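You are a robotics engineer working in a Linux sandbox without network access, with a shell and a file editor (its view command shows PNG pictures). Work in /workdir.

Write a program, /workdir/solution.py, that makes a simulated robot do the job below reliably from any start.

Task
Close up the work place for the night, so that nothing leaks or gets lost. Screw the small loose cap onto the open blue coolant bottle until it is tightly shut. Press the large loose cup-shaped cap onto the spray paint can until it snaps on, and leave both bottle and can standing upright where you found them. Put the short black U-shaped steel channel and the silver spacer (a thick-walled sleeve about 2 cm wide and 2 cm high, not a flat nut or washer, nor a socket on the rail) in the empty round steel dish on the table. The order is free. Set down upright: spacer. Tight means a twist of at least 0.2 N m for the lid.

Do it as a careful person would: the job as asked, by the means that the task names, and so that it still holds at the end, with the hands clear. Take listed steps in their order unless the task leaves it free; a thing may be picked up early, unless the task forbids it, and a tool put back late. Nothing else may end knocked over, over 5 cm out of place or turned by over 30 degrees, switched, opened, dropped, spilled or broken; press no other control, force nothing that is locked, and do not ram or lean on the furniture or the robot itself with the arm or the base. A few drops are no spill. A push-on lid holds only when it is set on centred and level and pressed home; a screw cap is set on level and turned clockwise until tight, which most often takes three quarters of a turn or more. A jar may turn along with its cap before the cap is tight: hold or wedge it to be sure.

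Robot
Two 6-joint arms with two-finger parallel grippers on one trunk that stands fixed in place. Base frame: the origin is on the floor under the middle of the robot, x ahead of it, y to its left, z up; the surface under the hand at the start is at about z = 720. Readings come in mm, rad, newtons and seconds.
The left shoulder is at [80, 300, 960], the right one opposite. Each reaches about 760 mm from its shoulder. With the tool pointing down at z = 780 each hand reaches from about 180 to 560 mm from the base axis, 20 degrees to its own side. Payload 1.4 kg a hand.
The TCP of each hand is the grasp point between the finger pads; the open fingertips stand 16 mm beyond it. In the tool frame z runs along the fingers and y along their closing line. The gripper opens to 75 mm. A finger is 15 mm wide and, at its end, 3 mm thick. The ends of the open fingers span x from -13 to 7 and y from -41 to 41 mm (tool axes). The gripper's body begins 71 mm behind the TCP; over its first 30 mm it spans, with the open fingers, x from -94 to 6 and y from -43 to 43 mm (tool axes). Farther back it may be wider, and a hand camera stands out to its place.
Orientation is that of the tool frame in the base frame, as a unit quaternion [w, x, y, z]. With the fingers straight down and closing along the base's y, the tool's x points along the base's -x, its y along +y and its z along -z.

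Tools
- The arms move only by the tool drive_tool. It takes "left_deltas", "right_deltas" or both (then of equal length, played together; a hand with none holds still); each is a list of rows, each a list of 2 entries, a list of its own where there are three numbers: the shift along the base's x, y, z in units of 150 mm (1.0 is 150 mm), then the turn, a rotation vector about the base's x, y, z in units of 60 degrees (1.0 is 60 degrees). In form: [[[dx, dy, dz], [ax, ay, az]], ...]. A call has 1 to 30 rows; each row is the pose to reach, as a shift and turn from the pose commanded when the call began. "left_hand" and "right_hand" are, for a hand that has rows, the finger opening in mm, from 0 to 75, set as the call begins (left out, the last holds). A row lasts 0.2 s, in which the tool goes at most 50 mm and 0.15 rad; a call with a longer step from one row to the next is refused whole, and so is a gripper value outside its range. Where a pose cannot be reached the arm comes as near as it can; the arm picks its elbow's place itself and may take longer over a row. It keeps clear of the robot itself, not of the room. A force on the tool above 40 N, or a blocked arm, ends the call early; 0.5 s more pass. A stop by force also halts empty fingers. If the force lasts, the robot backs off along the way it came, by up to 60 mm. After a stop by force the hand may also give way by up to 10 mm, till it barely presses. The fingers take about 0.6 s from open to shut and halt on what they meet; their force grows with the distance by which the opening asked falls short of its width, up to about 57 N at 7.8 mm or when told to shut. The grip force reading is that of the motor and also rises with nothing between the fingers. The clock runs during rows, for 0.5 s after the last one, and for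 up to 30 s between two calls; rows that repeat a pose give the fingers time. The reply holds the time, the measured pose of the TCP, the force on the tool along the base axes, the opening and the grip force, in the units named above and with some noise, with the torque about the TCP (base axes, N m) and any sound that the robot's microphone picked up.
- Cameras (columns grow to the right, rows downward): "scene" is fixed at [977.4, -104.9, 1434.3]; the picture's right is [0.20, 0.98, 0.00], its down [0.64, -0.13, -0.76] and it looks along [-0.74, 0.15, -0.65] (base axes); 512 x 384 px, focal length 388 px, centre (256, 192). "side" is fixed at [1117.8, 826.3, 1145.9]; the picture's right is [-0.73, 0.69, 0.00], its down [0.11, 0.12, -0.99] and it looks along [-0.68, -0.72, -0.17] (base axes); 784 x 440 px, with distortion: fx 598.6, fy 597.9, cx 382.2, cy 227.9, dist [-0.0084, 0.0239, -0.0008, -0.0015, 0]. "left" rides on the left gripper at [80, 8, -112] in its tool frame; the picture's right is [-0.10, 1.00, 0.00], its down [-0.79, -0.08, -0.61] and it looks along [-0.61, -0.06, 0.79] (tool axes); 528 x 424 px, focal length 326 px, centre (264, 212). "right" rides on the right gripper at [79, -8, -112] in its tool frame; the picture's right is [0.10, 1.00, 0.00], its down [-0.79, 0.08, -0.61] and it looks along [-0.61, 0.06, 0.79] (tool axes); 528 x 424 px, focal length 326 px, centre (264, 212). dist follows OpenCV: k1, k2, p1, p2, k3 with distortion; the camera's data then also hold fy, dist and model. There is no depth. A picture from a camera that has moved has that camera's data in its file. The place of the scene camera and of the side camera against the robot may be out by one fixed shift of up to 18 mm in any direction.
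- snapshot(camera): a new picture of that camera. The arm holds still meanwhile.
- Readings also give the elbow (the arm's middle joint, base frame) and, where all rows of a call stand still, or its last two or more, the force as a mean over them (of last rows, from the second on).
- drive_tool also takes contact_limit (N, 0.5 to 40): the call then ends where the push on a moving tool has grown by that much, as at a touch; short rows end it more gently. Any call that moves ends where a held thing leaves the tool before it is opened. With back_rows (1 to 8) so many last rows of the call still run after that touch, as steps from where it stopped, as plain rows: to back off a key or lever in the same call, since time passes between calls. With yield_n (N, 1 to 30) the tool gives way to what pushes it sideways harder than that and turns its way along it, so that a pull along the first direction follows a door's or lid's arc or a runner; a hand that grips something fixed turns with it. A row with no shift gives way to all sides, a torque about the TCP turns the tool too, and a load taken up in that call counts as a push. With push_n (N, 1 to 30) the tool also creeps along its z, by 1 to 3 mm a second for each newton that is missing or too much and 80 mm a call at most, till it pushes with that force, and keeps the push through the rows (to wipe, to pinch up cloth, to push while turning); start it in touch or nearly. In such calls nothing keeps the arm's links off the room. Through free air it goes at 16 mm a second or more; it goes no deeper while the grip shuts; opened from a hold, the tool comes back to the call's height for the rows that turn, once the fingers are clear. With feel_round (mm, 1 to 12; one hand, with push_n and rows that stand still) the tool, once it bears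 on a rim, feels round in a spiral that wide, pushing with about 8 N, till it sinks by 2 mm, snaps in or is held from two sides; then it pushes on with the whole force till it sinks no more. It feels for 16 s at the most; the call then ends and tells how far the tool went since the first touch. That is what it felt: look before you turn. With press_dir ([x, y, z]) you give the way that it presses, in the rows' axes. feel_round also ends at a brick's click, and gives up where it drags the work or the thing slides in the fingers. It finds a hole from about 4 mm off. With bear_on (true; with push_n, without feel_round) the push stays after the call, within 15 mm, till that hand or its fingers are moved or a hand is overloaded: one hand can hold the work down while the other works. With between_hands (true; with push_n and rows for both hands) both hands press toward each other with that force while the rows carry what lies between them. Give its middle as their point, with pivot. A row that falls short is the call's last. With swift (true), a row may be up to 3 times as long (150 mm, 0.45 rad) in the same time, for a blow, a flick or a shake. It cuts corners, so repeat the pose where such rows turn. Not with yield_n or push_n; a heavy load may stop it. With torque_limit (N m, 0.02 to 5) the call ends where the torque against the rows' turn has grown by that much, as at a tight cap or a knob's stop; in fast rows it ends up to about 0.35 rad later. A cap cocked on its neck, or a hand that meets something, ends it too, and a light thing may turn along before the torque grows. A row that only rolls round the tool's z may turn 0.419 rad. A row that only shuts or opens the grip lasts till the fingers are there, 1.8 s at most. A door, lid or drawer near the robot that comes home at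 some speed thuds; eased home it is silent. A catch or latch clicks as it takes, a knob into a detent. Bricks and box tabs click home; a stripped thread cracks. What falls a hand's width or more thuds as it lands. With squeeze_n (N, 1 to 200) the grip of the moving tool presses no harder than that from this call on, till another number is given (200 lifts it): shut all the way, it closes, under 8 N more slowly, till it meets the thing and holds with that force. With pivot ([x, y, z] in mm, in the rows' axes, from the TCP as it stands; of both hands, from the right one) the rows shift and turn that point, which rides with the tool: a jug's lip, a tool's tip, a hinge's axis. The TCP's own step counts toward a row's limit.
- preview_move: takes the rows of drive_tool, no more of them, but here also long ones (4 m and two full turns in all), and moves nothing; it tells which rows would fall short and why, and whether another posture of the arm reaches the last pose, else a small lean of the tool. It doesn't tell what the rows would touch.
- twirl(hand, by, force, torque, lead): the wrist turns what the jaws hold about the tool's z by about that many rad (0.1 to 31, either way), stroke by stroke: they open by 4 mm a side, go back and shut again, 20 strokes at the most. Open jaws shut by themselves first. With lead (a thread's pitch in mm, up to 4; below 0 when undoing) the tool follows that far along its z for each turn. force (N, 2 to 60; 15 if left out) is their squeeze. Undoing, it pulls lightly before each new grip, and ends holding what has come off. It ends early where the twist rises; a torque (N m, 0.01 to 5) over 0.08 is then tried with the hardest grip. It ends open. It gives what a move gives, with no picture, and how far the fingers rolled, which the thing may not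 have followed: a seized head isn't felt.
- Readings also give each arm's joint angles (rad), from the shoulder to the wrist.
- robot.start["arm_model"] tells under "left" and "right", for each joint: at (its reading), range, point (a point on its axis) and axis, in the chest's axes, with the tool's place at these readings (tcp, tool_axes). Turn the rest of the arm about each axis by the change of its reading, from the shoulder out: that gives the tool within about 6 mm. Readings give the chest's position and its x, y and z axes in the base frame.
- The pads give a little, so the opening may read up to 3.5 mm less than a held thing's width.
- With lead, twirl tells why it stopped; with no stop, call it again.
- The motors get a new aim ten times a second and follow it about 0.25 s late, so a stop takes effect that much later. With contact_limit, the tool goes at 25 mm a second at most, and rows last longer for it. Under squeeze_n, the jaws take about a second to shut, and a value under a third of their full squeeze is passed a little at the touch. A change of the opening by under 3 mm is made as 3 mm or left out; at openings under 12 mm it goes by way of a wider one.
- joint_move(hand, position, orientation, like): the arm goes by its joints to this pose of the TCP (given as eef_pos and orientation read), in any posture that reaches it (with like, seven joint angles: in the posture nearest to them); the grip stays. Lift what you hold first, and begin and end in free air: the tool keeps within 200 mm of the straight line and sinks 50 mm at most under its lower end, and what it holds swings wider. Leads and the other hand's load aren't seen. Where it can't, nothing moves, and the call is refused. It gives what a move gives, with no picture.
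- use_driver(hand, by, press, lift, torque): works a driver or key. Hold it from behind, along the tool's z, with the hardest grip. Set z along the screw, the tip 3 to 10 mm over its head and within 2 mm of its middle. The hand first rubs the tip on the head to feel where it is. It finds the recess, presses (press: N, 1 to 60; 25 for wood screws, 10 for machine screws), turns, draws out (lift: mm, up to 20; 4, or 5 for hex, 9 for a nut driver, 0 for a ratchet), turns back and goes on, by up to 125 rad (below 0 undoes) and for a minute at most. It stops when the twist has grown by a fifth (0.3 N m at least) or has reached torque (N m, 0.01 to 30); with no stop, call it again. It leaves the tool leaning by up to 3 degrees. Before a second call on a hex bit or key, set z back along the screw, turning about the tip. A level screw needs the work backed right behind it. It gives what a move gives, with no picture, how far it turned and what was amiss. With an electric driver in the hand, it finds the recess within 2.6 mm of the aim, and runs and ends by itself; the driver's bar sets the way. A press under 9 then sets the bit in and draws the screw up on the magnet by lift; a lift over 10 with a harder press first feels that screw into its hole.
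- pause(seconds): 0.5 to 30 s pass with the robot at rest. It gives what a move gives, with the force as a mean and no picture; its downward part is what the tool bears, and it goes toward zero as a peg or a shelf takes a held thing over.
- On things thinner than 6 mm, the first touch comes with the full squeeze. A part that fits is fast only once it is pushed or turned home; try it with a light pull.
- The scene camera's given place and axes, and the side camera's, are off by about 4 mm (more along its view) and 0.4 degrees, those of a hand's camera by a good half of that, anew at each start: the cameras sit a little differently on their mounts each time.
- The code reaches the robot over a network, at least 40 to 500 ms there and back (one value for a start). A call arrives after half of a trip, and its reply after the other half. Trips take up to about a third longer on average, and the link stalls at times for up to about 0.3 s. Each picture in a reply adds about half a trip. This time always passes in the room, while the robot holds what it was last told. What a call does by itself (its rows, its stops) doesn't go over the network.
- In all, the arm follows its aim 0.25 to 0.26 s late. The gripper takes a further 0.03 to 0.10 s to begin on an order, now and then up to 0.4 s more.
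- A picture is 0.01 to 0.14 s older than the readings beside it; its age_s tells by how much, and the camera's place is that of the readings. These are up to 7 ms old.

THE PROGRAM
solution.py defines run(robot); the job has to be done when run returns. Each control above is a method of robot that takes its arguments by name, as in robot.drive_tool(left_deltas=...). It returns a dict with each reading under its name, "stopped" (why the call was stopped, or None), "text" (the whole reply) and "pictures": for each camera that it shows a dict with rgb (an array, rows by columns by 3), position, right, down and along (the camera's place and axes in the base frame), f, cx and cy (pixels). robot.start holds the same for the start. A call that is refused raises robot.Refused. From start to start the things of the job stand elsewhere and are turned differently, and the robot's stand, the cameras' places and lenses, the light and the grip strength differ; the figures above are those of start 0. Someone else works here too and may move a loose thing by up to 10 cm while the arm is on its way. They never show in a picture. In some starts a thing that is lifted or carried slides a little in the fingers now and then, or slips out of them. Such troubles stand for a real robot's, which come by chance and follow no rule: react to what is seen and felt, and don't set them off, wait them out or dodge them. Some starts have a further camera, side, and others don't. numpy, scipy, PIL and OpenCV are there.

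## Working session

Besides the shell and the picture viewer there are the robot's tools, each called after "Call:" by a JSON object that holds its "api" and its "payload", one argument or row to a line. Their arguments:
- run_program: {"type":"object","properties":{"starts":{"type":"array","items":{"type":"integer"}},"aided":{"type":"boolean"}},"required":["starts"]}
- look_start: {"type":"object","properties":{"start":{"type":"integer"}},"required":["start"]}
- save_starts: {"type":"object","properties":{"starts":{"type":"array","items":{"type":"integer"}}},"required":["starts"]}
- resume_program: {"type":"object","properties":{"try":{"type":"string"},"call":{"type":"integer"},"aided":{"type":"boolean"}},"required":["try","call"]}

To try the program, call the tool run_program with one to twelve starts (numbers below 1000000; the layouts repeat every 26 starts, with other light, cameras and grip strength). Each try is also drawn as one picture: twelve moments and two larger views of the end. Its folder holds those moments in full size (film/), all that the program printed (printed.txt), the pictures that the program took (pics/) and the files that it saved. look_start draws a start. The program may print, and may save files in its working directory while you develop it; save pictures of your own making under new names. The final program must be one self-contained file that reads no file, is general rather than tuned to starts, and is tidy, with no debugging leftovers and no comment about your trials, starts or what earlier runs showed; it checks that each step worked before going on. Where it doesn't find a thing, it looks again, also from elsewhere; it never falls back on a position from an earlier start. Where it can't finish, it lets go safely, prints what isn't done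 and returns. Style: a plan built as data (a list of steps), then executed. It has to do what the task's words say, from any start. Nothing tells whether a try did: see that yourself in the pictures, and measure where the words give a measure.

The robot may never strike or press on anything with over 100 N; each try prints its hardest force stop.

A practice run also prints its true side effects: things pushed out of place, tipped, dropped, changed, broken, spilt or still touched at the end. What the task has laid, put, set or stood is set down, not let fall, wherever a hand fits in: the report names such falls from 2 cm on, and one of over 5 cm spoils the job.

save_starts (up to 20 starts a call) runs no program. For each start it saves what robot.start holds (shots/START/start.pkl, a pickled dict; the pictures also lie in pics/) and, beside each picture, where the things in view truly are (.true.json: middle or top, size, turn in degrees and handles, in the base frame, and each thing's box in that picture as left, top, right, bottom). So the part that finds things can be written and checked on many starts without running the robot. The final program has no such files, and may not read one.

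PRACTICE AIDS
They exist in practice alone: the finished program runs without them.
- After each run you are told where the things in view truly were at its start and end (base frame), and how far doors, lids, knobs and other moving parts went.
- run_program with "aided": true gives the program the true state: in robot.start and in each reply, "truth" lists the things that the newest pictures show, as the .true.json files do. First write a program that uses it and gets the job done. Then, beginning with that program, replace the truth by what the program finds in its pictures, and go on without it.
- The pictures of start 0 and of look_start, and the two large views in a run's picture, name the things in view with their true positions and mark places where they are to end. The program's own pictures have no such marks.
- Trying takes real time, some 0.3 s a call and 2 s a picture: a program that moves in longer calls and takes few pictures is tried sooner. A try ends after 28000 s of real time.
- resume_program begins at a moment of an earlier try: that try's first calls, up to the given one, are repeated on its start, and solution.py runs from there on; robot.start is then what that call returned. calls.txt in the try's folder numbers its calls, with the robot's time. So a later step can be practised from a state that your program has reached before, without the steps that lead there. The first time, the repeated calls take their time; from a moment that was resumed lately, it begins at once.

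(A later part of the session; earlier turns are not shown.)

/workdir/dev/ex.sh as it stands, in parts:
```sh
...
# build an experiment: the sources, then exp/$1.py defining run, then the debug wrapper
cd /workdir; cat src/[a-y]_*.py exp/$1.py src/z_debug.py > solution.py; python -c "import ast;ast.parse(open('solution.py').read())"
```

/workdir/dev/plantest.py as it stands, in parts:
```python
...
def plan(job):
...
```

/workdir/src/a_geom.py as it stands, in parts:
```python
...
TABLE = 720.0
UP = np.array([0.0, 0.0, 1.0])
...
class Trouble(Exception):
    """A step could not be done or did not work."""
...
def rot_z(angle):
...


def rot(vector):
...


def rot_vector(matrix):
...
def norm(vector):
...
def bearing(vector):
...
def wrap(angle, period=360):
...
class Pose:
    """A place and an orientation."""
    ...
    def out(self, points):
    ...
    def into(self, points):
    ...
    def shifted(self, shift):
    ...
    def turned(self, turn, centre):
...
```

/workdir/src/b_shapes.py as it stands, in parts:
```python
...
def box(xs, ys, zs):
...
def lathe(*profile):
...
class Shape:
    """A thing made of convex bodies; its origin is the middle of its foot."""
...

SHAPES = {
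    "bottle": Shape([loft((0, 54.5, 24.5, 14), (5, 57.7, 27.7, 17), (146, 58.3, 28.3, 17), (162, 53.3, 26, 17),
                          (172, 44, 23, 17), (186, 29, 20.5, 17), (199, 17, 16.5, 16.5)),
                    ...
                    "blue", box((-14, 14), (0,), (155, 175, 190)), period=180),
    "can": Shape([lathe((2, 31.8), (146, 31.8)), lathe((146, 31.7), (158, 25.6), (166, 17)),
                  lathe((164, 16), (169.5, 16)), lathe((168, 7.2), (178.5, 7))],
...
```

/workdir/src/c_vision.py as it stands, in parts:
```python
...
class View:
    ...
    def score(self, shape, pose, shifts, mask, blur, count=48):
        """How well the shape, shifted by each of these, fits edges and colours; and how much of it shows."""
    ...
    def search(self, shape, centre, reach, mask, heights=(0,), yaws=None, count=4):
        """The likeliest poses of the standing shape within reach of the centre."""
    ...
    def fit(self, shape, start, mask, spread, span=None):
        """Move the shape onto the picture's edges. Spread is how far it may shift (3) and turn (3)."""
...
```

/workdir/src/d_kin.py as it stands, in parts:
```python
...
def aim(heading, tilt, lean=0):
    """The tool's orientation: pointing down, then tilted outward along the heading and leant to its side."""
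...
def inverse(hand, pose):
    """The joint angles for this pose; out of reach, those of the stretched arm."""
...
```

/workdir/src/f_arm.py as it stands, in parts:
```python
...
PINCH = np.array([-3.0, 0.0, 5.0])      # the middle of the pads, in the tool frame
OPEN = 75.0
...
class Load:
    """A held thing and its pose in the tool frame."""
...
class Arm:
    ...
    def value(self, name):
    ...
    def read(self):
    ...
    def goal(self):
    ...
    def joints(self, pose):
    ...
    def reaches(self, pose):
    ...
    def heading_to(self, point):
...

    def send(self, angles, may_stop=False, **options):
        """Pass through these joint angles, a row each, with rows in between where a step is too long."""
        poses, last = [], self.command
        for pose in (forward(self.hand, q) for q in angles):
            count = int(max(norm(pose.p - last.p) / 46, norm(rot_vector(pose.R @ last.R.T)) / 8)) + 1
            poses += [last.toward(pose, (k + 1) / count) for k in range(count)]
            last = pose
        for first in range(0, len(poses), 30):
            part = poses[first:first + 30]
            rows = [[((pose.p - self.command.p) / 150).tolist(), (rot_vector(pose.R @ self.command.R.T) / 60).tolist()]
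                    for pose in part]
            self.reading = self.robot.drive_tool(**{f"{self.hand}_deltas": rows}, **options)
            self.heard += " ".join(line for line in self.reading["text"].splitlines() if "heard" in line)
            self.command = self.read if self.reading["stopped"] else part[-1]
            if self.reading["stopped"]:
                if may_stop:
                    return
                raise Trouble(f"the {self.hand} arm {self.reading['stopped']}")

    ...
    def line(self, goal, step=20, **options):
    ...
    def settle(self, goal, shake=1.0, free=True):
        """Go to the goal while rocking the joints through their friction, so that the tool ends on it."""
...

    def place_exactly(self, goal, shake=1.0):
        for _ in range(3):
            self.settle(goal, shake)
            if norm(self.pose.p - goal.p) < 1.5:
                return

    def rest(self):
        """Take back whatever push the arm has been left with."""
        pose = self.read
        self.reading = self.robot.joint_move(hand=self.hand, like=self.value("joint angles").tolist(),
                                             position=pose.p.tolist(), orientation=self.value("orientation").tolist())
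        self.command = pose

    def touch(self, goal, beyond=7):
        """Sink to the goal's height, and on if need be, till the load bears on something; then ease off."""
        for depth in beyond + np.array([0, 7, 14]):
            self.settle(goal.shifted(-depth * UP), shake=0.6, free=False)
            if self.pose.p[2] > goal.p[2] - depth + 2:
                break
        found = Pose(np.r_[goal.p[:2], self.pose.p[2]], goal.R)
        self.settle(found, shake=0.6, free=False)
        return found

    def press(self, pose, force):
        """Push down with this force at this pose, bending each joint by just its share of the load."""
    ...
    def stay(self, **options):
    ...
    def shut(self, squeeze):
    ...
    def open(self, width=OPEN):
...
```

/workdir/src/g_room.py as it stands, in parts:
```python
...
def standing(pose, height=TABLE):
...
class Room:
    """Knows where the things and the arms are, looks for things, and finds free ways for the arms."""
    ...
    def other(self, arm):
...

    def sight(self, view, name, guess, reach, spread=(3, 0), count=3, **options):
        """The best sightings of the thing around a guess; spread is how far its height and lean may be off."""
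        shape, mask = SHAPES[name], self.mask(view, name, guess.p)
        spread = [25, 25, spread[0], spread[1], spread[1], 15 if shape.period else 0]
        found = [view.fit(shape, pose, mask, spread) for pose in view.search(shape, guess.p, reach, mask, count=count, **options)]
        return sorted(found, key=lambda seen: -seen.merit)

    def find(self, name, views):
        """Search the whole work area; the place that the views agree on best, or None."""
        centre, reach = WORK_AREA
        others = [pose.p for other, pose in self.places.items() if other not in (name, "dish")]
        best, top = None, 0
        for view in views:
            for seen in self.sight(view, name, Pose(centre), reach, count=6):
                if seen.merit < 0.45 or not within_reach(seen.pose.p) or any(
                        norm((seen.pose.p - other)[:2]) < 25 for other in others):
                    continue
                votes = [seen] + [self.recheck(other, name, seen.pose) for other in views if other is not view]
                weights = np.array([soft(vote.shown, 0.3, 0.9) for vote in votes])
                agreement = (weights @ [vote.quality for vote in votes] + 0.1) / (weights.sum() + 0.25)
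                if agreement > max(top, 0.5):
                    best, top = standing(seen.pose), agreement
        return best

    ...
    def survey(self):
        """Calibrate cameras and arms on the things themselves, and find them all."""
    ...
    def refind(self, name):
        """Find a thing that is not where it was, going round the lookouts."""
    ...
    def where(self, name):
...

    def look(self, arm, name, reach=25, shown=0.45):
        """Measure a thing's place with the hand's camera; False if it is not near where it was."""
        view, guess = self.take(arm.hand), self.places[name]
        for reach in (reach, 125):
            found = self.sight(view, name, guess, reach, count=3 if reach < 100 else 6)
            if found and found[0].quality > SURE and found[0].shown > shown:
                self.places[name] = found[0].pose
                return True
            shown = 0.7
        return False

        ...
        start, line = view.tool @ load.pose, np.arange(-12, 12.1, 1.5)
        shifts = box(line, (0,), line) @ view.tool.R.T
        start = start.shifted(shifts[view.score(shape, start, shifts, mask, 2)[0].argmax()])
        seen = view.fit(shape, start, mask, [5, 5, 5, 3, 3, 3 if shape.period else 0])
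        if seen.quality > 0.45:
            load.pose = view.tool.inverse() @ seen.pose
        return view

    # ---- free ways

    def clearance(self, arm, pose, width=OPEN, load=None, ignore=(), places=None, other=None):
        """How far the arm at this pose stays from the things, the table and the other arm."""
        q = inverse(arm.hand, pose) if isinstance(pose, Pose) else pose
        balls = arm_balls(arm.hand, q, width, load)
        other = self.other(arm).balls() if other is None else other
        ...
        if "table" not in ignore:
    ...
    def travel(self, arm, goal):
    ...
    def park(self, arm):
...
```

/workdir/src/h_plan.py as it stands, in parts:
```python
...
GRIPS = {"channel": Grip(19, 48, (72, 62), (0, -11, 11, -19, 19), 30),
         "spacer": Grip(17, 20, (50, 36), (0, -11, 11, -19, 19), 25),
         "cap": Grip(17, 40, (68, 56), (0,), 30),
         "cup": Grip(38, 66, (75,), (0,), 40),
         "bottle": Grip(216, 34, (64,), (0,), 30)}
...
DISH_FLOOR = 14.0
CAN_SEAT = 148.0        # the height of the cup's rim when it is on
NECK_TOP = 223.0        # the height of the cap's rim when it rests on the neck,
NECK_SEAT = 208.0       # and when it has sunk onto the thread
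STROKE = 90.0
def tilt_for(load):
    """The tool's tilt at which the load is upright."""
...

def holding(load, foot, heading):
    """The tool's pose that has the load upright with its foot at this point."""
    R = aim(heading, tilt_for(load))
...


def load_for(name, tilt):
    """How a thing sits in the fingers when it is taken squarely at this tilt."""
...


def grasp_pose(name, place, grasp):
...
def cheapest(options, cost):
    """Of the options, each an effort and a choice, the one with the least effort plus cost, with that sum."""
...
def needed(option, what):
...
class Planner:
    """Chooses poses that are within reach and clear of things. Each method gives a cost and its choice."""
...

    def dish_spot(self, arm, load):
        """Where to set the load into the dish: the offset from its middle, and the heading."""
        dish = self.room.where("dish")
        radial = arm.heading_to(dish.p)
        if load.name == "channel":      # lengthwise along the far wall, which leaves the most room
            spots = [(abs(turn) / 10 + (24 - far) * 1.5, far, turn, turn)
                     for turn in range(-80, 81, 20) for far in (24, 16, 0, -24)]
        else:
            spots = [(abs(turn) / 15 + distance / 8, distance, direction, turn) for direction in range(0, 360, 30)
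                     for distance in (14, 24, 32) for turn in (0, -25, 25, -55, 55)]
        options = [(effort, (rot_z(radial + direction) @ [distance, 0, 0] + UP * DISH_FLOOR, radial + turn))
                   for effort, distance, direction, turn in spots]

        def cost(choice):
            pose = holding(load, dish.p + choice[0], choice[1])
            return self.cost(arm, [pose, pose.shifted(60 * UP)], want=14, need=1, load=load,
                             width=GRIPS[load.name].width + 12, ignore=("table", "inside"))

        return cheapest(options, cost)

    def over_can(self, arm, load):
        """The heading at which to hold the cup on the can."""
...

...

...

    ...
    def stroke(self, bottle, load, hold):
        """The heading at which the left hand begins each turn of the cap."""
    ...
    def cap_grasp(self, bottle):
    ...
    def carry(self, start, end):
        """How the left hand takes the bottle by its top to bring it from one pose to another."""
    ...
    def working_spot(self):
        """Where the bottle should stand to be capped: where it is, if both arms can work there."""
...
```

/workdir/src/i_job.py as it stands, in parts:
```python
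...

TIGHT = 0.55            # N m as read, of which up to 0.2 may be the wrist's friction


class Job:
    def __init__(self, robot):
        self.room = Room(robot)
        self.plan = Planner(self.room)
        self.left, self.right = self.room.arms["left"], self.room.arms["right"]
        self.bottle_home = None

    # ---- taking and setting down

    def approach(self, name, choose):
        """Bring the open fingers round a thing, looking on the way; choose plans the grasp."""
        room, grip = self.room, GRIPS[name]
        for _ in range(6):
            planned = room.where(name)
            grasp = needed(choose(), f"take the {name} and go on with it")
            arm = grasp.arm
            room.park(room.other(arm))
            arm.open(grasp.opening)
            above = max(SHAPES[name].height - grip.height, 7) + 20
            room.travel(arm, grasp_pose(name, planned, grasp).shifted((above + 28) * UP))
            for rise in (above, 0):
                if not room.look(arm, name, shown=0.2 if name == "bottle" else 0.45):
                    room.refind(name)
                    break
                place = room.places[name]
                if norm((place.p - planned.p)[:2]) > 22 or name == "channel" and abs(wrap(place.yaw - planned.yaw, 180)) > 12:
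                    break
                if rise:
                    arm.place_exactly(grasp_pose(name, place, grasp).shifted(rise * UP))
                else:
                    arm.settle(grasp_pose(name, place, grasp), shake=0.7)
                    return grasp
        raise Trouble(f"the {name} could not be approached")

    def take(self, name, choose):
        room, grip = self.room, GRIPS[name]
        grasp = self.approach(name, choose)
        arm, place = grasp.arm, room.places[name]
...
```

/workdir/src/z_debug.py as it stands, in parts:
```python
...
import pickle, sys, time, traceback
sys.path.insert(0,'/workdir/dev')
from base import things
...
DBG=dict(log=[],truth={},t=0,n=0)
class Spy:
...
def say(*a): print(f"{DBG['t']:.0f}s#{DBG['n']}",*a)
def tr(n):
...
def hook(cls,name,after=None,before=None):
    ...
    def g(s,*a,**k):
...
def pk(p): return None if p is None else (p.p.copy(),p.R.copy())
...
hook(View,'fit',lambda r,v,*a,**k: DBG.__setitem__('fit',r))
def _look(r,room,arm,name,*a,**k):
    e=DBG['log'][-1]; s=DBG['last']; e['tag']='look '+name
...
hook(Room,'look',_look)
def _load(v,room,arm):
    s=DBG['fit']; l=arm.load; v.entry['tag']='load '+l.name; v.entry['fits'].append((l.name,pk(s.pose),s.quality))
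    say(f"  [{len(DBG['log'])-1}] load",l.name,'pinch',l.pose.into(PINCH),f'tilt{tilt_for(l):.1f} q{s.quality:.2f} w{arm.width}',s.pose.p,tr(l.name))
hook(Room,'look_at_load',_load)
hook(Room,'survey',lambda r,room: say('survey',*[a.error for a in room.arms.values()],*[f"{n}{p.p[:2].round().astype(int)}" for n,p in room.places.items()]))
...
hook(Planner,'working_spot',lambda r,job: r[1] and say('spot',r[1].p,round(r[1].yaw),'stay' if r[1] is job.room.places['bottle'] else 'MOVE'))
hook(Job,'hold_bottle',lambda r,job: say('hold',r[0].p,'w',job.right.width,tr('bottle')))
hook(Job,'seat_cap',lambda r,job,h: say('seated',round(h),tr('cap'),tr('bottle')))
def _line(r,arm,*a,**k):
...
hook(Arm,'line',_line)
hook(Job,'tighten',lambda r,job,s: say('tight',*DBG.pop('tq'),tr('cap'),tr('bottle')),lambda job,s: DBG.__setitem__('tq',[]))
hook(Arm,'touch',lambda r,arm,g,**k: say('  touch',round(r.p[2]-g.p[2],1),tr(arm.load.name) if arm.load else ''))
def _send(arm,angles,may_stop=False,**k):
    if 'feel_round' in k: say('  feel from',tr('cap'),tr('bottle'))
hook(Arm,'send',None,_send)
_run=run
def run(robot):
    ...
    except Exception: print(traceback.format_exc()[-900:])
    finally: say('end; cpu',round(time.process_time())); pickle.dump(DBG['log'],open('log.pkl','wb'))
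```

```bash
cd /workdir; cat > dev/ed.py <<'E'
def sub(f,a,b):
    f='/workdir/src/'+f; s=open(f).read(); assert s.count(a)>=1,(f,a); open(f,'w').write(s.replace(a,b,1))
def between(f,a,b,new):
    f='/workdir/src/'+f; s=open(f).read(); i=s.index(a); j=s.index(b,i) if b else len(s); open(f,'w').write(s[:i]+new+s[j:])
E
python - <<'E'
import sys; sys.path.insert(0,'/workdir/dev')
from ed import *
sub('b_shapes.py','''SHAPES = {
''','''CAN = [lathe((2, 31.8), (146, 31.8)), lathe((146, 31.7), (158, 25.6), (166, 17)),
       lathe((164, 16), (169.5, 16)), lathe((168, 7.2), (178.5, 7))]
CAN_FROM_ABOVE = Shape(CAN, "any", lathe((158, 20))[::8])
NECK = Shape([lathe((200, 16.4), (214.6, 16.3))], "blue", box((-7, 7), (-7, 7), (210,)), inner=1.0)
SHAPES = {
''')
between('b_shapes.py','    "can": Shape([lathe((2','    "dish"','''    "can": Shape(CAN, "blue", lathe((139, 32))[::2], share=0.3),
''')
sub('c_vision.py','''                dark=1''','''                any=np.ones_like(top),
                dark=1''')
between('g_room.py','    def sight(','    def find(','''    def sight(self, view, name, guess, reach, spread=(3, 0), count=3, shape=None, **options):
        """The best sightings of the thing around a guess; spread is how far its height and lean may be off."""
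        shape, mask = shape or SHAPES[name], self.mask(view, name, guess.p)
        spread = [25, 25, spread[0], spread[1], spread[1], 15 if shape.period else 0]
        starts = view.search(shape, guess.p, reach, mask, count=count, **options)
        return sorted((view.fit(shape, pose, mask, spread) for pose in starts), key=lambda seen: -seen.merit)

''')
between('g_room.py','    def look(','    # ---- free ways','''    def look(self, view, name, shown=0.45, **options):
        """Measure a thing's place in a hand's picture; False if it does not show near where it was."""
        near = self.sight(view, name, self.places[name], 25, **options)
        found = [seen for seen in near[:1] if seen.quality > 0.5 and seen.shown > shown]
        if not found:
            far = self.sight(view, name, self.places[name], 125, count=6)
            found = [seen for seen in far[:1] if seen.merit > 0.6]
        if found:
            self.places[name] = found[0].pose
        return bool(found)

    def look_at_load(self, arm):
        """Measure how the load sits in the fingers; it may have slid or swung between the pads."""
        view, load = self.take(arm.hand), arm.load
        shape, held = SHAPES[load.name], view.tool @ load.pose
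        shifts = box(np.arange(-18, 18.1, 2), (0,), np.arange(-14, 28.1, 2)) @ view.tool.R.T
        found = []
        for swing in (0, -12, 12):
            start = held.turned(rot(swing * view.tool.R[:, 1]), view.tool.out(PINCH))
            match = view.score(shape, start, shifts, view.open, 2)[0]
            for guess in [start.shifted(shifts[match.argmax()])] + [start] * (swing == 0):
                seen = view.fit(shape, guess, view.open, [5, 5, 5, 3, 3, 3 if shape.period else 0])
                found.append((seen.quality - abs(swing) / 120 + 0.04 * (guess is start), seen))
        seen = max(found, key=lambda entry: entry[0])[1]
        if seen.quality > 0.5:
            load.pose = view.tool.inverse() @ seen.pose
        return view

''')
between('f_arm.py','    def rest(','    def touch(','')
between('f_arm.py','    def place_exactly(','    def touch(','''    def place_exactly(self, goal, within=1.5, tries=3):
        for _ in range(tries):
            self.settle(goal)
            if norm(self.pose.p - goal.p) < within:
                return

''')
sub('f_arm.py','''    def send(self, angles, may_stop=False, **options):''','''    def send(self, angles, **options):''')
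sub('f_arm.py','''                if may_stop:
                    return
''','')
between('h_plan.py','def holding(','def load_for','''def holding(load, foot, heading, tip=0):
    """The tool's pose that has the load's foot at this point, with the load upright or tipped outward."""
    R = aim(heading, tilt_for(load) + tip)
    return Pose(foot - R @ load.pose.p, R)


''')
between('h_plan.py','    def dish_spot(','    def over_can','''    def dish_spot(self, arm, load):
        """Where to set the load into the dish: the offset from its middle, the heading and how far it is tipped."""
        dish = self.room.where("dish")
        radial = arm.heading_to(dish.p)
        if load.name == "channel":      # lengthwise along the far wall, which leaves the most room
            spots = [(abs(turn) / 10 + min(24 - far, 25) * 1.5 + tip, far, turn, turn, tip)
                     for turn in range(-80, 81, 20) for far in (24, 17, -24) for tip in (0, 6, 12)]
        else:
            spots = [(abs(turn) / 15 + distance / 8, distance, direction, turn, 0) for direction in range(0, 360, 30)
                     for distance in (14, 24, 33) for turn in (0, -25, 25, -55, 55)]
        options = [(effort, (rot_z(radial + direction) @ [distance, 0, 0] + UP * DISH_FLOOR, radial + turn, tip))
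                   for effort, distance, direction, turn, tip in spots]

        def cost(choice):
            pose = holding(load, dish.p + choice[0], *choice[1:])
            return self.cost(arm, [pose, pose.shifted(60 * UP)], want=14, need=1, load=load,
                             width=GRIPS[load.name].width + 12, ignore=("table", "inside"))

        return cheapest(options, cost)

''')
between('i_job.py','TIGHT =',None,'''TIGHT = 0.55            # N m as read, of which up to 0.2 may be the wrist's friction
PECKS = [(0, 0)] * 2 + [(2.6, 60 * k) for k in (3, 0, 2, 5, 4, 1)] + [(5, 30 * k) for k in range(0, 60, 5)]


class Job:
    def __init__(self, robot):
        self.room = Room(robot)
        self.plan = Planner(self.room)
        self.left, self.right = self.room.arms["left"], self.room.arms["right"]
        self.bottle_home = None

    # ---- taking and setting down

    def approach(self, name, choose):
        """Bring the open fingers round a thing, looking on the way; choose plans the grasp."""
        room, grip = self.room, GRIPS[name]
        for _ in range(6):
            planned = room.where(name)
            grasp = needed(choose(), f"take the {name} and go on with it")
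            arm = grasp.arm
            room.park(room.other(arm))
            arm.open(grasp.opening)
            above = max(SHAPES[name].height - grip.height, 7) + 20
            room.travel(arm, grasp_pose(name, planned, grasp).shifted((above + 28) * UP))
            for rise in (above, 0):
                if not room.look(room.take(arm.hand), name, shown=0.2 if name == "bottle" else 0.45):
                    room.refind(name)
                    break
                place = room.places[name]
                if norm((place.p - planned.p)[:2]) > 22 or name == "channel" and abs(wrap(place.yaw - planned.yaw, 180)) > 12:
                    break
                arm.place_exactly(grasp_pose(name, place, grasp).shifted(rise * UP), within=2, tries=3 if rise else 2)
            else:
                return grasp
        raise Trouble(f"the {name} could not be approached")

    def take(self, name, choose):
        room, grip = self.room, GRIPS[name]
        grasp = self.approach(name, choose)
        arm, place = grasp.arm, room.places[name]
        arm.shut(grip.squeeze)
        if not -6 < arm.width - grip.width < 7:
            raise Trouble(f"the grip on the {name} is {arm.width:.0f} mm wide")
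        tool = arm.pose.turned(rot(rot_z(grasp.heading) @ [-grasp.lean, 0, 0]), arm.pose.out(PINCH))
        seat = tool.inverse() @ place
        if name == "channel":
            seat.R = (tool.inverse() @ Pose(place.p, rot_z(bearing(tool.R[:, 1])))).R
        seat.p[1] -= seat.out(UP * grip.height)[1]
        arm.load = Load(name, seat)
        return arm

    def lift(self, arm, height):
        arm.line(arm.goal.shifted(UP * height), step=12)
        self.check_load(arm)

    def check_load(self, arm):
        """Make sure that the load is still held, and see how; gives the picture."""
        name = arm.load.name
        if arm.width < GRIPS[name].width - 9:
            arm.load = None
            self.room.places.pop(name)
            raise Trouble(f"the {name} slipped out of the fingers")
        return None if name == "bottle" else self.room.look_at_load(arm)

    def let_go(self, arm, room=14, rise=55):
        arm.open(arm.width + room)
        arm.stay()
        arm.line(arm.goal.shifted(UP * rise), step=12)

    # ---- the steps

    def start(self):
        for arm in self.room.arms.values():
            pose, heading = arm.goal, arm.heading_to(arm.goal.p)
            arm.line(pose.shifted(60 * UP))
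            arm.line(Pose(np.r_[pose.p[:2], 1020], rot(rot_z(heading) @ [0, -14, 0]) @ pose.R))
        self.room.survey()

    def put_in_dish(self, name):
        room = self.room
        arm = self.take(name, lambda: self.plan.grasp(
            name, room.arms.values(), lambda arm, tilt: self.plan.dish_spot(arm, load_for(name, tilt))[0]))
        self.lift(arm, 40)
        for _ in range(4):
            planned = room.where("dish")
            offset, *attitude = needed(self.plan.dish_spot(arm, arm.load), "reach into the dish")
            room.travel(arm, holding(arm.load, planned.p + offset + 65 * UP, *attitude))
            if not room.look(self.check_load(arm), "dish", shown=0.3):
                room.refind("dish")
            elif norm((room.places["dish"].p - planned.p)[:2]) < 20:
                break
        else:
            raise Trouble("the dish could not be approached")
        foot = room.places["dish"].p + offset
        arm.settle(holding(arm.load, foot + 20 * UP, *attitude))
        self.check_load(arm)
        arm.touch(holding(arm.load, foot, *attitude), beyond=4)
        room.places[name] = standing(arm.pose @ arm.load.pose, foot[2])
        self.let_go(arm, rise=65)
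        if not room.look(room.take(arm.hand), name) or norm((room.places[name].p - room.places["dish"].p)[:2]) > 45:
            raise Trouble(f"the {name} does not stand in the dish")
        room.park(arm)

    def cap_can(self):
        room = self.room
        arm = self.take("cup", lambda: self.plan.grasp(
            "cup", room.arms.values(), lambda arm, tilt: self.plan.over_can(arm, load_for("cup", tilt))[0]))
        self.lift(arm, 40)
        for _ in range(4):
            planned = room.where("can")
            heading = needed(self.plan.over_can(arm, arm.load), "reach the can")
            room.travel(arm, holding(arm.load, planned.out(UP * 225), heading))
            if not room.look(self.check_load(arm), "can", shown=0.2, shape=CAN_FROM_ABOVE):
                room.refind("can")
            elif norm((room.places["can"].p - planned.p)[:2]) < 20:
                break
        else:
            raise Trouble("the can could not be approached")
        seat = holding(arm.load, room.places["can"].out(UP * CAN_SEAT), heading)
        arm.place_exactly(seat.shifted(38 * UP))
        arm.heard = ""
        arm.settle(seat.shifted(-4 * UP), shake=0.5, free=False)
        for force in range(6, 46, 5):
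            snapped = "snap" in arm.heard
            arm.press(Pose(np.r_[seat.p[:2], arm.pose.p[2]], seat.R), force)
            if snapped or arm.value("wrist_force")[2] > 30:
                break
        rest = Pose(np.r_[seat.p[:2], arm.pose.p[2]], seat.R)
        arm.press(rest, 0)
        room.places["cup"] = standing(room.places["can"], room.places["can"].p[2] + CAN_SEAT)
        self.let_go(arm)
        if "snap" not in arm.heard:
            raise Trouble("the cup did not snap on")
        room.park(arm)

    def carry_bottle(self, end):
        room = self.room
        arm = self.take("bottle", lambda: self.plan.carry(room.where("bottle"), end))
        start = room.places["bottle"]
        end = standing(end, start.p[2])
        self.lift(arm, 22)
        arm.line((end @ arm.load.pose.inverse()).shifted(22 * UP), step=8)
        self.check_load(arm)
        arm.place_exactly((end @ arm.load.pose.inverse()).shifted(12 * UP))
        arm.touch(end @ arm.load.pose.inverse())
        room.places["bottle"] = end
        if norm((room.places["cap"].p - start.p)[:2]) < 30:
            room.places["cap"] = standing(end, room.places["cap"].p[2])
        self.let_go(arm, room=24)

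    def ready_bottle(self):
        spot = needed(self.plan.working_spot(), "hold the bottle and turn its cap")
        if spot is not self.room.places["bottle"]:
            self.bottle_home = self.bottle_home or self.room.places["bottle"]
            self.carry_bottle(spot)

    def hold_bottle(self):
        """Grip the bottle by its narrow side with the right hand, squared to it as that hand's camera sees it."""
        room, arm = self.room, self.right
        bottle = room.places["bottle"]
        pose, inward = needed(self.plan.hold(bottle, self.left.load), "hold the bottle")
        arm.open()
        room.travel(arm, pose.shifted(-80 * inward))
        hold, seen = bottle.inverse() @ pose, bottle
        for back in (58, 0):
            found = room.sight(room.take("right"), "bottle", seen, 30, spread=(10, 5), count=4,
                               heights=(-16, -8, 0, 8, 16), yaws=[seen.yaw - 6, seen.yaw, seen.yaw + 6])
            if not found or found[0].quality < 0.5:
                raise Trouble("the bottle is not to be seen from its side")
            seen = found[0].pose
            arm.place_exactly((seen @ hold).shifted(-back * inward), within=2, tries=2)
        arm.shut(22)
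        if not 50 < arm.width < 61:
            raise Trouble(f"the grip on the bottle is {arm.width:.0f} mm wide")
        return pose

    def neck(self, view, rim):
        """The middle of the neck's rim, whose height is known."""
        guess = standing(self.room.places["bottle"], rim - NECK_TOP)
        seen = view.fit(NECK, guess, self.room.mask(view, "bottle", guess.p), [6, 6, 0, 0, 0, 0], span=7)
        return (seen.pose if seen.quality > 0.5 else guess).out(UP * NECK_TOP)

    def seat_cap(self, heading):
        """Touch the neck's rim with the cap to learn its height, then try round its middle till the cap sinks on."""
        room, arm = self.room, self.left
        room.travel(arm, holding(arm.load, room.places["bottle"].out(UP * (NECK_TOP + 40)), heading))
        rim = None
        for distance, direction in [(7, 90)] + PECKS:
            view = self.check_load(arm)
            if not room.look(view, "bottle", shown=0.2):
                raise Trouble("the bottle's neck is not to be seen")
            middle = self.neck(view, rim or room.places["bottle"].p[2] + NECK_TOP)
            top = holding(arm.load, middle + rot_z(heading + direction) @ [distance, 0, 0], heading)
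            if rim is None:
                arm.place_exactly(top.shifted(14 * UP))
                rim = middle[2] + arm.touch(top, beyond=4).p[2] - top.p[2]
            else:
                arm.settle(top.shifted(7 * UP))
                arm.place_exactly(top.shifted(4 * UP), within=0.8)
                arm.settle(top.shifted(-7 * UP), free=False)
                if arm.pose.p[2] < top.p[2] - 3:
                    arm.touch(top.shifted((NECK_SEAT - NECK_TOP) * UP))
                    if arm.pose.p[2] < top.p[2] - 10:
                        return (arm.pose @ arm.load.pose).p
                rim = middle[2] + arm.pose.p[2] - top.p[2]
            arm.line(Pose(np.r_[top.p[:2], arm.pose.p[2] + 32], top.R), step=8)
        raise Trouble("the cap does not sink onto the neck")

    def twist(self):
        """The twist on the cap as the turning and the holding hand feel it."""
        return self.left.value("torque")[2], -self.left.reading["right_torque"][2]

    def tighten(self, foot, heading):
        """Turn the cap clockwise, stroke by stroke, till both hands feel that it is tight."""
        arm = self.left
        square = load_for("cap", tilt_for(arm.load))
        for _ in range(8):
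            angle, tight = 0, False
            while angle < STROKE and not tight:
                angle = min(angle + (5 if self.twist()[0] > 0.25 else 10), STROKE)
                arm.line(holding(arm.load, foot - UP * angle / 90, heading - angle))
                tight = self.twist()[0] > TIGHT and self.twist()[1] > TIGHT / 2
            foot = foot - UP * angle / 90
            arm.line(holding(arm.load, foot, heading - angle + 6 * self.twist()[0]))
            if tight:
                return
            arm.open(68)
            arm.line(holding(square, foot, heading - STROKE / 2))
            arm.line(holding(square, foot, heading))
            arm.settle(holding(square, foot, heading), free=False)
            arm.shut(GRIPS["cap"].squeeze)
            arm.load = square
            if abs(arm.width + 1.5 - GRIPS["cap"].width) > 3:
                raise Trouble(f"the grip on the cap is {arm.width:.0f} mm wide")
        raise Trouble("the cap turns without getting tight")

    def shut_bottle(self):
        room = self.room
        self.ready_bottle()
        arm = self.take("cap", lambda: self.plan.cap_grasp(room.where("bottle")))
        self.lift(arm, 40)
        for _ in range(4):
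            planned = room.where("bottle")
            room.travel(arm, holding(arm.load, planned.out(UP * (NECK_TOP + 60)), arm.heading_to(planned.p)))
            if not room.look(self.check_load(arm), "bottle", shown=0.2):
                room.refind("bottle")
            elif norm((room.places["bottle"].p - planned.p)[:2]) < 20:
                break
        else:
            raise Trouble("the bottle could not be approached")
        hold = self.hold_bottle()
        heading = needed(self.plan.stroke(room.places["bottle"], arm.load, hold), "turn the cap")
        self.tighten(self.seat_cap(heading), heading)
        room.places["cap"] = standing(room.places["bottle"], TABLE + NECK_SEAT - 3)
        self.let_go(arm, room=24, rise=65)
        self.withdraw(self.right)

    def return_bottle(self):
        if self.bottle_home:
            self.carry_bottle(self.bottle_home)

    def finish(self):
        for arm in self.room.arms.values():
            self.room.park(arm)

    def withdraw(self, arm):
        """Open the hand, draw it back from what is between the fingers, and park it."""
        pose = arm.goal
        level = pose.R[2, 2] > -0.6
        arm.open(OPEN if level else arm.width + 14)
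        arm.stay()
        way = -pose.R[:, 2] * [1, 1, 0] if level else UP
        clear = pose.shifted(way / norm(way) * (75 if level else 45))
        if pose.p[2] < 990 and arm.reaches(clear):
            arm.line(clear, step=12)
        self.room.park(arm)

    def recover(self):
        for arm in self.room.arms.values():
            if arm.load and arm.width > 10:
                raise SystemExit
            self.withdraw(arm)


PLAN = [
    ("look round", Job.start, ()),
    ("put the channel in the dish", Job.put_in_dish, ("channel",)),
    ("stand the spacer in the dish", Job.put_in_dish, ("spacer",)),
    ("press the cup onto the can", Job.cap_can, ()),
    ("screw the cap onto the bottle", Job.shut_bottle, ()),
    ("put the bottle back", Job.return_bottle, ()),
    ("take the hands clear", Job.finish, ()),
]


def run(robot):
    job = Job(robot)
    for title, step, arguments in PLAN:
        for _ in range(2):
            try:
                step(job, *arguments)
                break
            except Trouble as trouble:
                print(f"Not done: {title} ({trouble}).")
                job.recover()


''')
between('z_debug.py',"def _look(","def _load(",'''def _look(r,room,v,name,*a,**k):
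    e=v.entry; s=DBG['last']; e['tag']+=' look '+name
    if s: e['fits'].append((name,pk(s.pose),s.quality))
    say(f"  [{len(DBG['log'])-1}] look",v.camera[0],name,'' if r else 'FAILED',*((s.pose.p,f'y{s.pose.yaw:.0f} q{s.quality:.2f} s{s.shown:.2f}') if s else ()),tr(name))
hook(Room,'look',_look)
''')
between('z_debug.py',"def _load(","hook(Room,'look_at_load'",'''def _load(v,room,arm):
    l=arm.load; P=v.tool@l.pose; q=v.fit(SHAPES[l.name],P,v.open,np.zeros(6)).quality; v.entry['tag']='load '+l.name; v.entry['fits'].append((l.name,pk(P),q))
    say(f"  [{len(DBG['log'])-1}] load",l.name,'pinch',l.pose.into(PINCH),f'tilt{tilt_for(l):.1f} q{q:.2f} w{arm.width}',P.p,tr(l.name))
''')
between('z_debug.py',"hook(Job,'hold_bottle'","hook(Job,'seat_cap'",'''hook(Job,'hold_bottle',lambda r,job: say('hold',r.p,'goal',job.right.goal.p,rot_vector(job.right.goal.R@r.R.T),'is',job.right.pose.p,'w',job.right.width,tr('bottle')))
hook(Job,'neck',lambda r,job,v,rim: say('  neck',r,f"q{DBG['fit'].quality:.2f} rel",(r-(v.tool@job.left.load.pose).p),'true',np.subtract(DBG['truth']['bottle']['centre'],DBG['truth']['cap']['centre'])[:2] if DBG['truth'] else ''))
''')
sub('z_debug.py',"lambda r,job,s: say('tight'","lambda r,job,*s: say('tight'"); sub('z_debug.py',"lambda job,s: DBG.__setitem__('tq'","lambda job,*s: DBG.__setitem__('tq'")
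between('z_debug.py',"def _send(","_run=run",'''DBG['trace']=[]
hook(Arm,'swing',lambda r,arm,q: DBG['trace'].append(('swing',arm.hand,q,inverse(arm.hand,arm.read))))
hook(Arm,'settle',lambda r,arm,g,*a,**k: DBG['trace'].append(('settle',arm.hand,arm.joints(g),inverse(arm.hand,arm.read),arm.pose.p-g.p,k.get('free',True))))
''')
sub('z_debug.py',"pickle.dump(DBG['log'],open('log.pkl','wb'))","pickle.dump(DBG['log'],open('log.pkl','wb')); pickle.dump(DBG['trace'],open('trace.pkl','wb'))")
E
sed -i 's/holding(l,room.places\[.dish.\].p+d\[0\],d\[1\])@l.pose/standing(holding(l,room.places["dish"].p+d[0],*d[1:])@l.pose,734); out+=[round(norm(d[0][:2])),d[2]]/' dev/plantest.py; python dev/plantest.py | cut -d'|' -f1-2; dev/mk.sh
```

```text
0 ch r h23 t20 l-11 o72 c66| 24 12 sp r h45 t20 l0 o50 c4
1 ch l h-2 t20 l0 o72 c16| 24 6 sp l h-52 t20 l0 o50 c8
2 ch l h-0 t20 l0 o72 c13| 24 0 sp l h12 t10 l0 o50 c20
3 ch l h-86 t35 l0 o72 c33| 24 6 sp l h-28 t30 l0 o50 c8
4 ch l h-33 t35 l0 o72 c17| 24 0 sp l h25 t25 l11 o50 c43
5 ch r h-4 t35 l0 o72 c31| 24 0 sp r h45 t20 l0 o50 c4
6 ch r h110 t30 l0 o72 c37| 24 12 sp r h19 t30 l0 o50 c9
7 ch l h-36 t40 l0 o72 c57| 24 0 sp l h-40 t30 l0 o50 c17
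8 ch l h-41 t30 l0 o72 c24| 24 12 sp l h-30 t30 l0 o50 c11
9 ch l h-94 t35 l0 o72 c42| 24 12 sp l h-39 t35 l0 o50 c19
10 ch r h23 t30 l0 o72 c13| 24 0 sp r h50 t25 l0 o50 c7
11 ch r h-74 t25 l0 o72 c31| 24 6 sp r h40 t20 l0 o50 c4
12 ch l h-61 t25 l0 o72 c10| 24 0 sp l h-75 t35 l0 o50 c30
13 ch l h-7 t20 l0 o62 c46| 24 0 sp l h-11 t30 l0 o50 c10
14 ch r h-1 t30 l0 o72 c15| 24 0 sp r h43 t35 l0 o50 c18
15 ch r h7 t25 l0 o72 c13| 24 6 sp r h-25 t25 l0 o50 c14
16 ch r h-4 t30 l0 o72 c20| 24 6 sp r h61 t30 l0 o50 c15
17 ch r h-27 t25 l0 o72 c21| 24 6 sp r h42 t35 l0 o50 c21
18 ch l h-41 t30 l0 o72 c14| 24 0 sp r h52 t30 l0 o50 c13
19 ch r h46 t25 l0 o72 c14| 24 0 sp r h47 t20 l0 o50 c10
20 ch r h59 t25 l0 o72 c11| 24 0 sp r h-4 t35 l0 o50 c32
21 ch r h-4 t40 l0 o72 c39| 24 0 sp r h37 t25 l0 o50 c7
22 ch l h-16 t40 l0 o72 c40| 24 0 sp r h79 t30 l0 o50 c23
23 ch r h-34 t25 l0 o72 c26| 24 12 sp r h5 t30 l0 o50 c19
24 ch r h59 t35 l0 o72 c44| 24 12 sp r h43 t35 l0 o50 c20
25 ch l h8 t30 l0 o62 c44| 24 12 sp l h-44 t30 l0 o50 c9
```

Call:
{"api": "run_program", "payload": {
  "starts": [0,2,3,4,6,7],
  "aided": true
}}

```text
start 0: the program ran to its end; ended at 300 s after 124 calls; force stops 0; side effects: motor oil is still touched; motor oil/cap is still touched; picture: runs/027_start0/film.png
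truly, at the start (base frame, mm): coolant bottle middle [430.0, 225.0, 831.0], turned -151.0 degrees; spray can middle [346.0, -219.0, 809.0], turned -113.0 degrees; steel channel middle [333.0, -127.0, 733.0], turned 113.0 degrees; dish top [562.0, -40.0, 734.0], turned 83.0 degrees; steel spacer middle [349.0, -12.0, 730.0], turned -147.0 degrees; lid middle [520.0, -220.0, 746.0], turned -90.0 degrees; cross screwdriver middle [615.0, -400.0, 735.0], turned -86.0 degrees; lid middle [540.0, 200.0, 731.0], turned -90.0 degrees; flat screwdriver middle [665.0, -420.0, 735.0], turned -83.0 degrees; washer middle [600.0, 290.0, 721.0], turned -90.0 degrees; washer middle [600.0, 350.0, 721.0], turned -90.0 degrees; steel parts dish middle [562.0, -40.0, 741.0], turned 83.0 degrees; washer middle [608.0, 320.0, 721.0], turned -90.0 degrees; nut middle [607.0, 454.0, 724.0], turned -40.0 degrees; nut middle [601.0, 482.0, 724.0], turned -65.0 degrees; sponge middle [750.0, -330.0, 736.0]
truly, at the end (base frame, mm): coolant bottle middle [431.0, 223.0, 832.0], turned -159.0 degrees; spray can middle [346.0, -219.0, 809.0], turned -113.0 degrees; steel channel middle [585.0, -31.0, 747.0], turned 118.0 degrees; dish top [562.0, -40.0, 734.0], turned 83.0 degrees; steel spacer middle [540.0, -38.0, 744.0], turned -164.0 degrees; lid middle [431.0, 224.0, 989.0], turned -20.0 degrees; washer middle [600.0, 290.0, 721.0], turned -90.0 degrees; washer middle [608.0, 320.0, 721.0], turned -90.0 degrees; washer middle [600.0, 350.0, 721.0], turned -90.0 degrees; steel parts dish middle [562.0, -40.0, 741.0], turned 83.0 degrees; nut middle [607.0, 454.0, 724.0], turned -40.0 degrees; nut middle [601.0, 482.0, 724.0], turned -65.0 degrees; nut middle [595.0, 510.0, 724.0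], turned -90.0 degrees; hex key middle [730.0, 430.0, 722.0], turned -140.0 degrees; long tube offcut middle [767.0, 55.0, 728.0], turned -90.0 degrees; large washer middle [831.0, 268.0, 943.0], turned -82.0 degrees
truly, parts that move: pliers handle turns from 0 (shut) to 28 (open) degrees: 0 at the start, 0 to 0 on the way, 0 at the end

start 2: the program ran to its end; ended at 77 s after 32 calls; force stops 0; side effects: none; picture: runs/027_start2/film.png
truly, at the start (base frame, mm): coolant bottle middle [390.0, 260.0, 831.0], turned -138.0 degrees; spray can middle [405.0, -240.0, 809.0], turned -61.0 degrees; steel channel middle [345.0, 73.0, 733.0], turned -90.0 degrees; dish top [501.0, 8.0, 734.0], turned -105.0 degrees; steel spacer middle [450.0, 171.0, 730.0], turned -99.0 degrees; lid middle [540.0, 250.0, 731.0], turned -90.0 degrees; washer middle [600.0, 340.0, 721.0], turned -90.0 degrees; washer middle [608.0, 370.0, 721.0], turned -90.0 degrees; washer middle [600.0, 400.0, 721.0], turned -90.0 degrees; nut middle [607.0, 504.0, 724.0], turned -40.0 degrees; lid middle [520.0, -170.0, 746.0], turned -90.0 degrees; nut middle [601.0, 532.0, 724.0], turned -65.0 degrees; nut middle [595.0, 560.0, 724.0], turned -90.0 degrees; hex key middle [730.0, 480.0, 722.0], turned -140.0 degrees; steel parts dish middle [501.0, 8.0, 741.0], turned -105.0 degrees; cross screwdriver middle [615.0, -350.0, 735.0], turned -86.0 degrees
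truly, at the end (base frame, mm): coolant bottle middle [390.0, 260.0, 831.0], turned -138.0 degrees; spray can middle [405.0, -240.0, 809.0], turned -61.0 degrees; steel channel middle [400.0, 39.0, 733.0], turned -106.0 degrees; dish top [501.0, 8.0, 734.0], turned -105.0 degrees; steel spacer middle [450.0, 171.0, 730.0], turned -99.0 degrees; steel parts dish middle [501.0, 8.0, 741.0], turned -105.0 degrees; lid middle [520.0, -170.0, 746.0], turned -90.0 degrees; lid middle [540.0, 250.0, 731.0], turned -90.0 degrees; long tube offcut middle [767.0, 105.0, 728.0], turned -90.0 degrees; washer middle [600.0, 340.0, 721.0], turned -90.0 degrees; washer middle [608.0, 370.0, 721.0], turned -90.0 degrees; cross screwdriver middle [615.0, -350.0, 735.0], turned -86.0 degrees; washer middle [600.0, 400.0, 721.0], turned -90.0 degrees; tin lid middle [831.0, -146.0, 838.0], turned -90.0 degrees; grease tin middle [831.0, -146.0, 781.0], turned -90.0 degrees

start 3: the program ran to its end; ended at 255 s after 116 calls; force stops 0; side effects: motor oil/cap is still touched; picture: runs/027_start3/film.png
truly, at the start (base frame, mm): coolant bottle middle [426.0, 301.0, 831.0], turned 75.0 degrees; spray can middle [429.0, -231.0, 809.0], turned -94.0 degrees; steel channel middle [470.0, -137.0, 733.0], turned 4.0 degrees; dish top [607.0, 36.0, 734.0], turned -82.0 degrees; steel spacer middle [397.0, 121.0, 730.0], turned 21.0 degrees; lid middle [570.0, -220.0, 746.0], turned -90.0 degrees; cross screwdriver middle [665.0, -400.0, 735.0], turned -86.0 degrees; nut middle [645.0, 510.0, 724.0], turned -90.0 degrees; flat screwdriver middle [715.0, -420.0, 735.0], turned -83.0 degrees; nut middle [651.0, 482.0, 724.0], turned -65.0 degrees; socket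 middle [662.0, 586.0, 742.0], turned -90.0 degrees; socket middle [662.0, 619.0, 742.0], turned -90.0 degrees; nut middle [657.0, 454.0, 724.0], turned -40.0 degrees; socket middle [662.0, 652.0, 742.0], turned -90.0 degrees; washer middle [650.0, 350.0, 721.0], turned -90.0 degrees; steel parts dish middle [607.0, 36.0, 741.0], turned -82.0 degrees
truly, at the end (base frame, mm): coolant bottle middle [426.0, 301.0, 831.0], turned 75.0 degrees; spray can middle [429.0, -231.0, 809.0], turned -94.0 degrees; steel channel middle [632.0, 24.0, 747.0], turned 61.0 degrees; dish top [607.0, 36.0, 734.0], turned -82.0 degrees; steel spacer middle [593.0, 57.0, 744.0], turned 20.0 degrees; lid middle [588.0, 201.0, 764.0], turned -90.0 degrees; washer middle [650.0, 290.0, 721.0], turned -90.0 degrees; washer middle [658.0, 320.0, 721.0], turned -90.0 degrees; washer middle [650.0, 350.0, 721.0], turned -90.0 degrees; steel parts dish middle [607.0, 36.0, 741.0], turned -82.0 degrees; lid middle [429.0, -231.0, 893.0], turned -135.0 degrees; long tube offcut middle [817.0, 55.0, 728.0], turned -90.0 degrees; large washer middle [881.0, 268.0, 943.0], turned -82.0 degrees; long tube offcut middle [898.0, 61.0, 728.0], turned -90.0 degrees; big bolt middle [882.0, 267.0, 949.0], turned -82.0 degrees; pliers handle middle [875.0, -6.0, 732.0], turned to 0.0 degrees (shut 0.0, open 28.0)
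truly, parts that move: pliers handle turns from 0 (shut) to 28 (open) degrees: 0 at the start, 0 to 0 on the way, 0 at the end

start 4: the program ran to its end; ended at 399 s after 207 calls; force stops 0; side effects: none; picture: runs/027_start4/film.png
truly, at the start (base frame, mm): coolant bottle middle [460.0, 258.0, 831.0], turned 70.0 degrees; spray can middle [407.0, -211.0, 809.0], turned -79.0 degrees; steel channel middle [375.0, -77.0, 733.0], turned 57.0 degrees; dish top [543.0, -35.0, 734.0], turned 120.0 degrees; steel spacer middle [483.0, 145.0, 730.0], turned 60.0 degrees; lid middle [520.0, -220.0, 746.0], turned -90.0 degrees; cross screwdriver middle [615.0, -400.0, 735.0], turned -86.0 degrees; lid middle [540.0, 200.0, 731.0], turned -90.0 degrees; flat screwdriver middle [665.0, -420.0, 735.0], turned -83.0 degrees; washer middle [600.0, 290.0, 721.0], turned -90.0 degrees; steel parts dish middle [543.0, -35.0, 741.0], turned 120.0 degrees; washer middle [600.0, 350.0, 721.0], turned -90.0 degrees; washer middle [608.0, 320.0, 721.0], turned -90.0 degrees; nut middle [607.0, 454.0, 724.0], turned -40.0 degrees; nut middle [601.0, 482.0, 724.0], turned -65.0 degrees; sponge middle [750.0, -330.0, 736.0]
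truly, at the end (base frame, mm): coolant bottle middle [462.0, 261.0, 831.0], turned 70.0 degrees; spray can middle [407.0, -211.0, 809.0], turned -79.0 degrees; steel channel middle [566.0, -56.0, 747.0], turned 55.0 degrees; dish top [543.0, -35.0, 734.0], turned 120.0 degrees; steel spacer middle [535.0, -14.0, 744.0], turned 1.0 degrees; lid middle [407.0, -211.0, 893.0], turned -24.0 degrees; lid middle [462.0, 261.0, 938.0], turned -155.0 degrees; washer middle [600.0, 290.0, 721.0], turned -90.0 degrees; washer middle [600.0, 350.0, 721.0], turned -90.0 degrees; washer middle [608.0, 320.0, 721.0], turned -90.0 degrees; cross screwdriver middle [615.0, -400.0, 735.0], turned -86.0 degrees
truly, parts that move: pliers handle turns from 0 (shut) to 28 (open) degrees: 0 at the start, 0 to 0 on the way, 0 at the end

start 6: the program ran to its end; ended at 326 s after 140 calls; force stops 0; side effects: motor oil is still touched; motor oil/cap is still touched; picture: runs/027_start6/film.png
truly, at the start (base frame, mm): coolant bottle middle [484.0, 101.0, 831.0], turned 119.0 degrees; spray can middle [499.0, -345.0, 809.0], turned -158.0 degrees; steel channel middle [480.0, -74.0, 733.0], turned -160.0 degrees; dish top [648.0, -108.0, 734.0], turned -149.0 degrees; steel spacer middle [505.0, -147.0, 730.0], turned 25.0 degrees; lid middle [620.0, -270.0, 746.0], turned -90.0 degrees; lid middle [640.0, 150.0, 731.0], turned -90.0 degrees; washer middle [700.0, 300.0, 721.0], turned -90.0 degrees; washer middle [700.0, 240.0, 721.0], turned -90.0 degrees; washer middle [708.0, 270.0, 721.0], turned -90.0 degrees; steel parts dish middle [648.0, -108.0, 741.0], turned -149.0 degrees; nut middle [707.0, 404.0, 724.0], turned -40.0 degrees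; nut middle [701.0, 432.0, 724.0], turned -65.0 degrees; nut middle [695.0, 460.0, 724.0], turned -90.0 degrees; cross screwdriver middle [715.0, -450.0, 735.0], turned -86.0 degrees; socket middle [712.0, 536.0, 742.0], turned -90.0 degrees
truly, at the end (base frame, mm): coolant bottle middle [483.0, 100.0, 832.0], turned 42.0 degrees; spray can middle [501.0, -346.0, 809.0], turned -159.0 degrees; steel channel middle [669.0, -103.0, 747.0], turned 108.0 degrees; dish top [648.0, -108.0, 734.0], turned -149.0 degrees; steel spacer middle [618.0, -121.0, 744.0], turned 20.0 degrees; lid middle [480.0, 102.0, 986.0], turned -72.0 degrees; steel parts dish middle [648.0, -108.0, 741.0], turned -149.0 degrees; washer middle [700.0, 240.0, 721.0], turned -90.0 degrees; washer middle [708.0, 270.0, 721.0], turned -90.0 degrees; washer middle [700.0, 300.0, 721.0], turned -90.0 degrees; nut middle [707.0, 404.0, 724.0], turned -40.0 degrees; long tube offcut middle [867.0, 5.0, 728.0], turned -90.0 degrees; nut middle [701.0, 432.0, 724.0], turned -65.0 degrees; lid middle [501.0, -346.0, 893.0], turned -68.0 degrees; nut middle [695.0, 460.0, 724.0], turned -90.0 degrees
truly, parts that move: pliers handle turns from 0 (shut) to 28 (open) degrees: 0 at the start, 0 to 0 on the way, 0 at the end

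start 7: the program ran to its end; ended at 339 s after 144 calls; force stops 0; side effects: motor oil is still touched; motor oil/cap is still touched; picture: runs/027_start7/film.png
truly, at the start (base frame, mm): coolant bottle middle [444.0, 155.0, 831.0], turned -45.0 degrees; spray can middle [496.0, -314.0, 809.0], turned 7.0 degrees; steel channel middle [558.0, -105.0, 733.0], turned 54.0 degrees; dish top [614.0, 32.0, 734.0], turned 163.0 degrees; steel spacer middle [386.0, 27.0, 730.0], turned 137.0 degrees; lid middle [570.0, -220.0, 746.0], turned -90.0 degrees; lid middle [590.0, 200.0, 731.0], turned -90.0 degrees; washer middle [650.0, 290.0, 721.0], turned -90.0 degrees; washer middle [650.0, 350.0, 721.0], turned -90.0 degrees; washer middle [658.0, 320.0, 721.0], turned -90.0 degrees; cross screwdriver middle [665.0, -400.0, 735.0], turned -86.0 degrees; nut middle [657.0, 454.0, 724.0], turned -40.0 degrees; nut middle [651.0, 482.0, 724.0], turned -65.0 degrees; flat screwdriver middle [715.0, -420.0, 735.0], turned -83.0 degrees; nut middle [645.0, 510.0, 724.0], turned -90.0 degrees; steel parts dish middle [614.0, 32.0, 741.0], turned 163.0 degrees
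truly, at the end (base frame, mm): coolant bottle middle [443.0, 155.0, 832.0], turned -132.0 degrees; spray can middle [496.0, -314.0, 809.0], turned 7.0 degrees; steel channel middle [587.0, 20.0, 747.0], turned 123.0 degrees; dish top [614.0, 32.0, 734.0], turned 163.0 degrees; steel spacer middle [613.0, 59.0, 744.0], turned 178.0 degrees; lid middle [443.0, 156.0, 997.0], turned -41.0 degrees; steel parts dish middle [614.0, 32.0, 741.0], turned 163.0 degrees; washer middle [650.0, 290.0, 721.0], turned -90.0 degrees; washer middle [658.0, 320.0, 721.0], turned -90.0 degrees; washer middle [650.0, 350.0, 721.0], turned -90.0 degrees; nut middle [657.0, 454.0, 724.0], turned -40.0 degrees; long tube offcut middle [817.0, 55.0, 728.0], turned -90.0 degrees; nut middle [651.0, 482.0, 724.0], turned -65.0 degrees; nut middle [645.0, 510.0, 724.0], turned -90.0 degrees
truly, parts that move: pliers handle turns from 0 (shut) to 28 (open) degrees: 0 at the start, 0 to 0 on the way, 0 at the end
```

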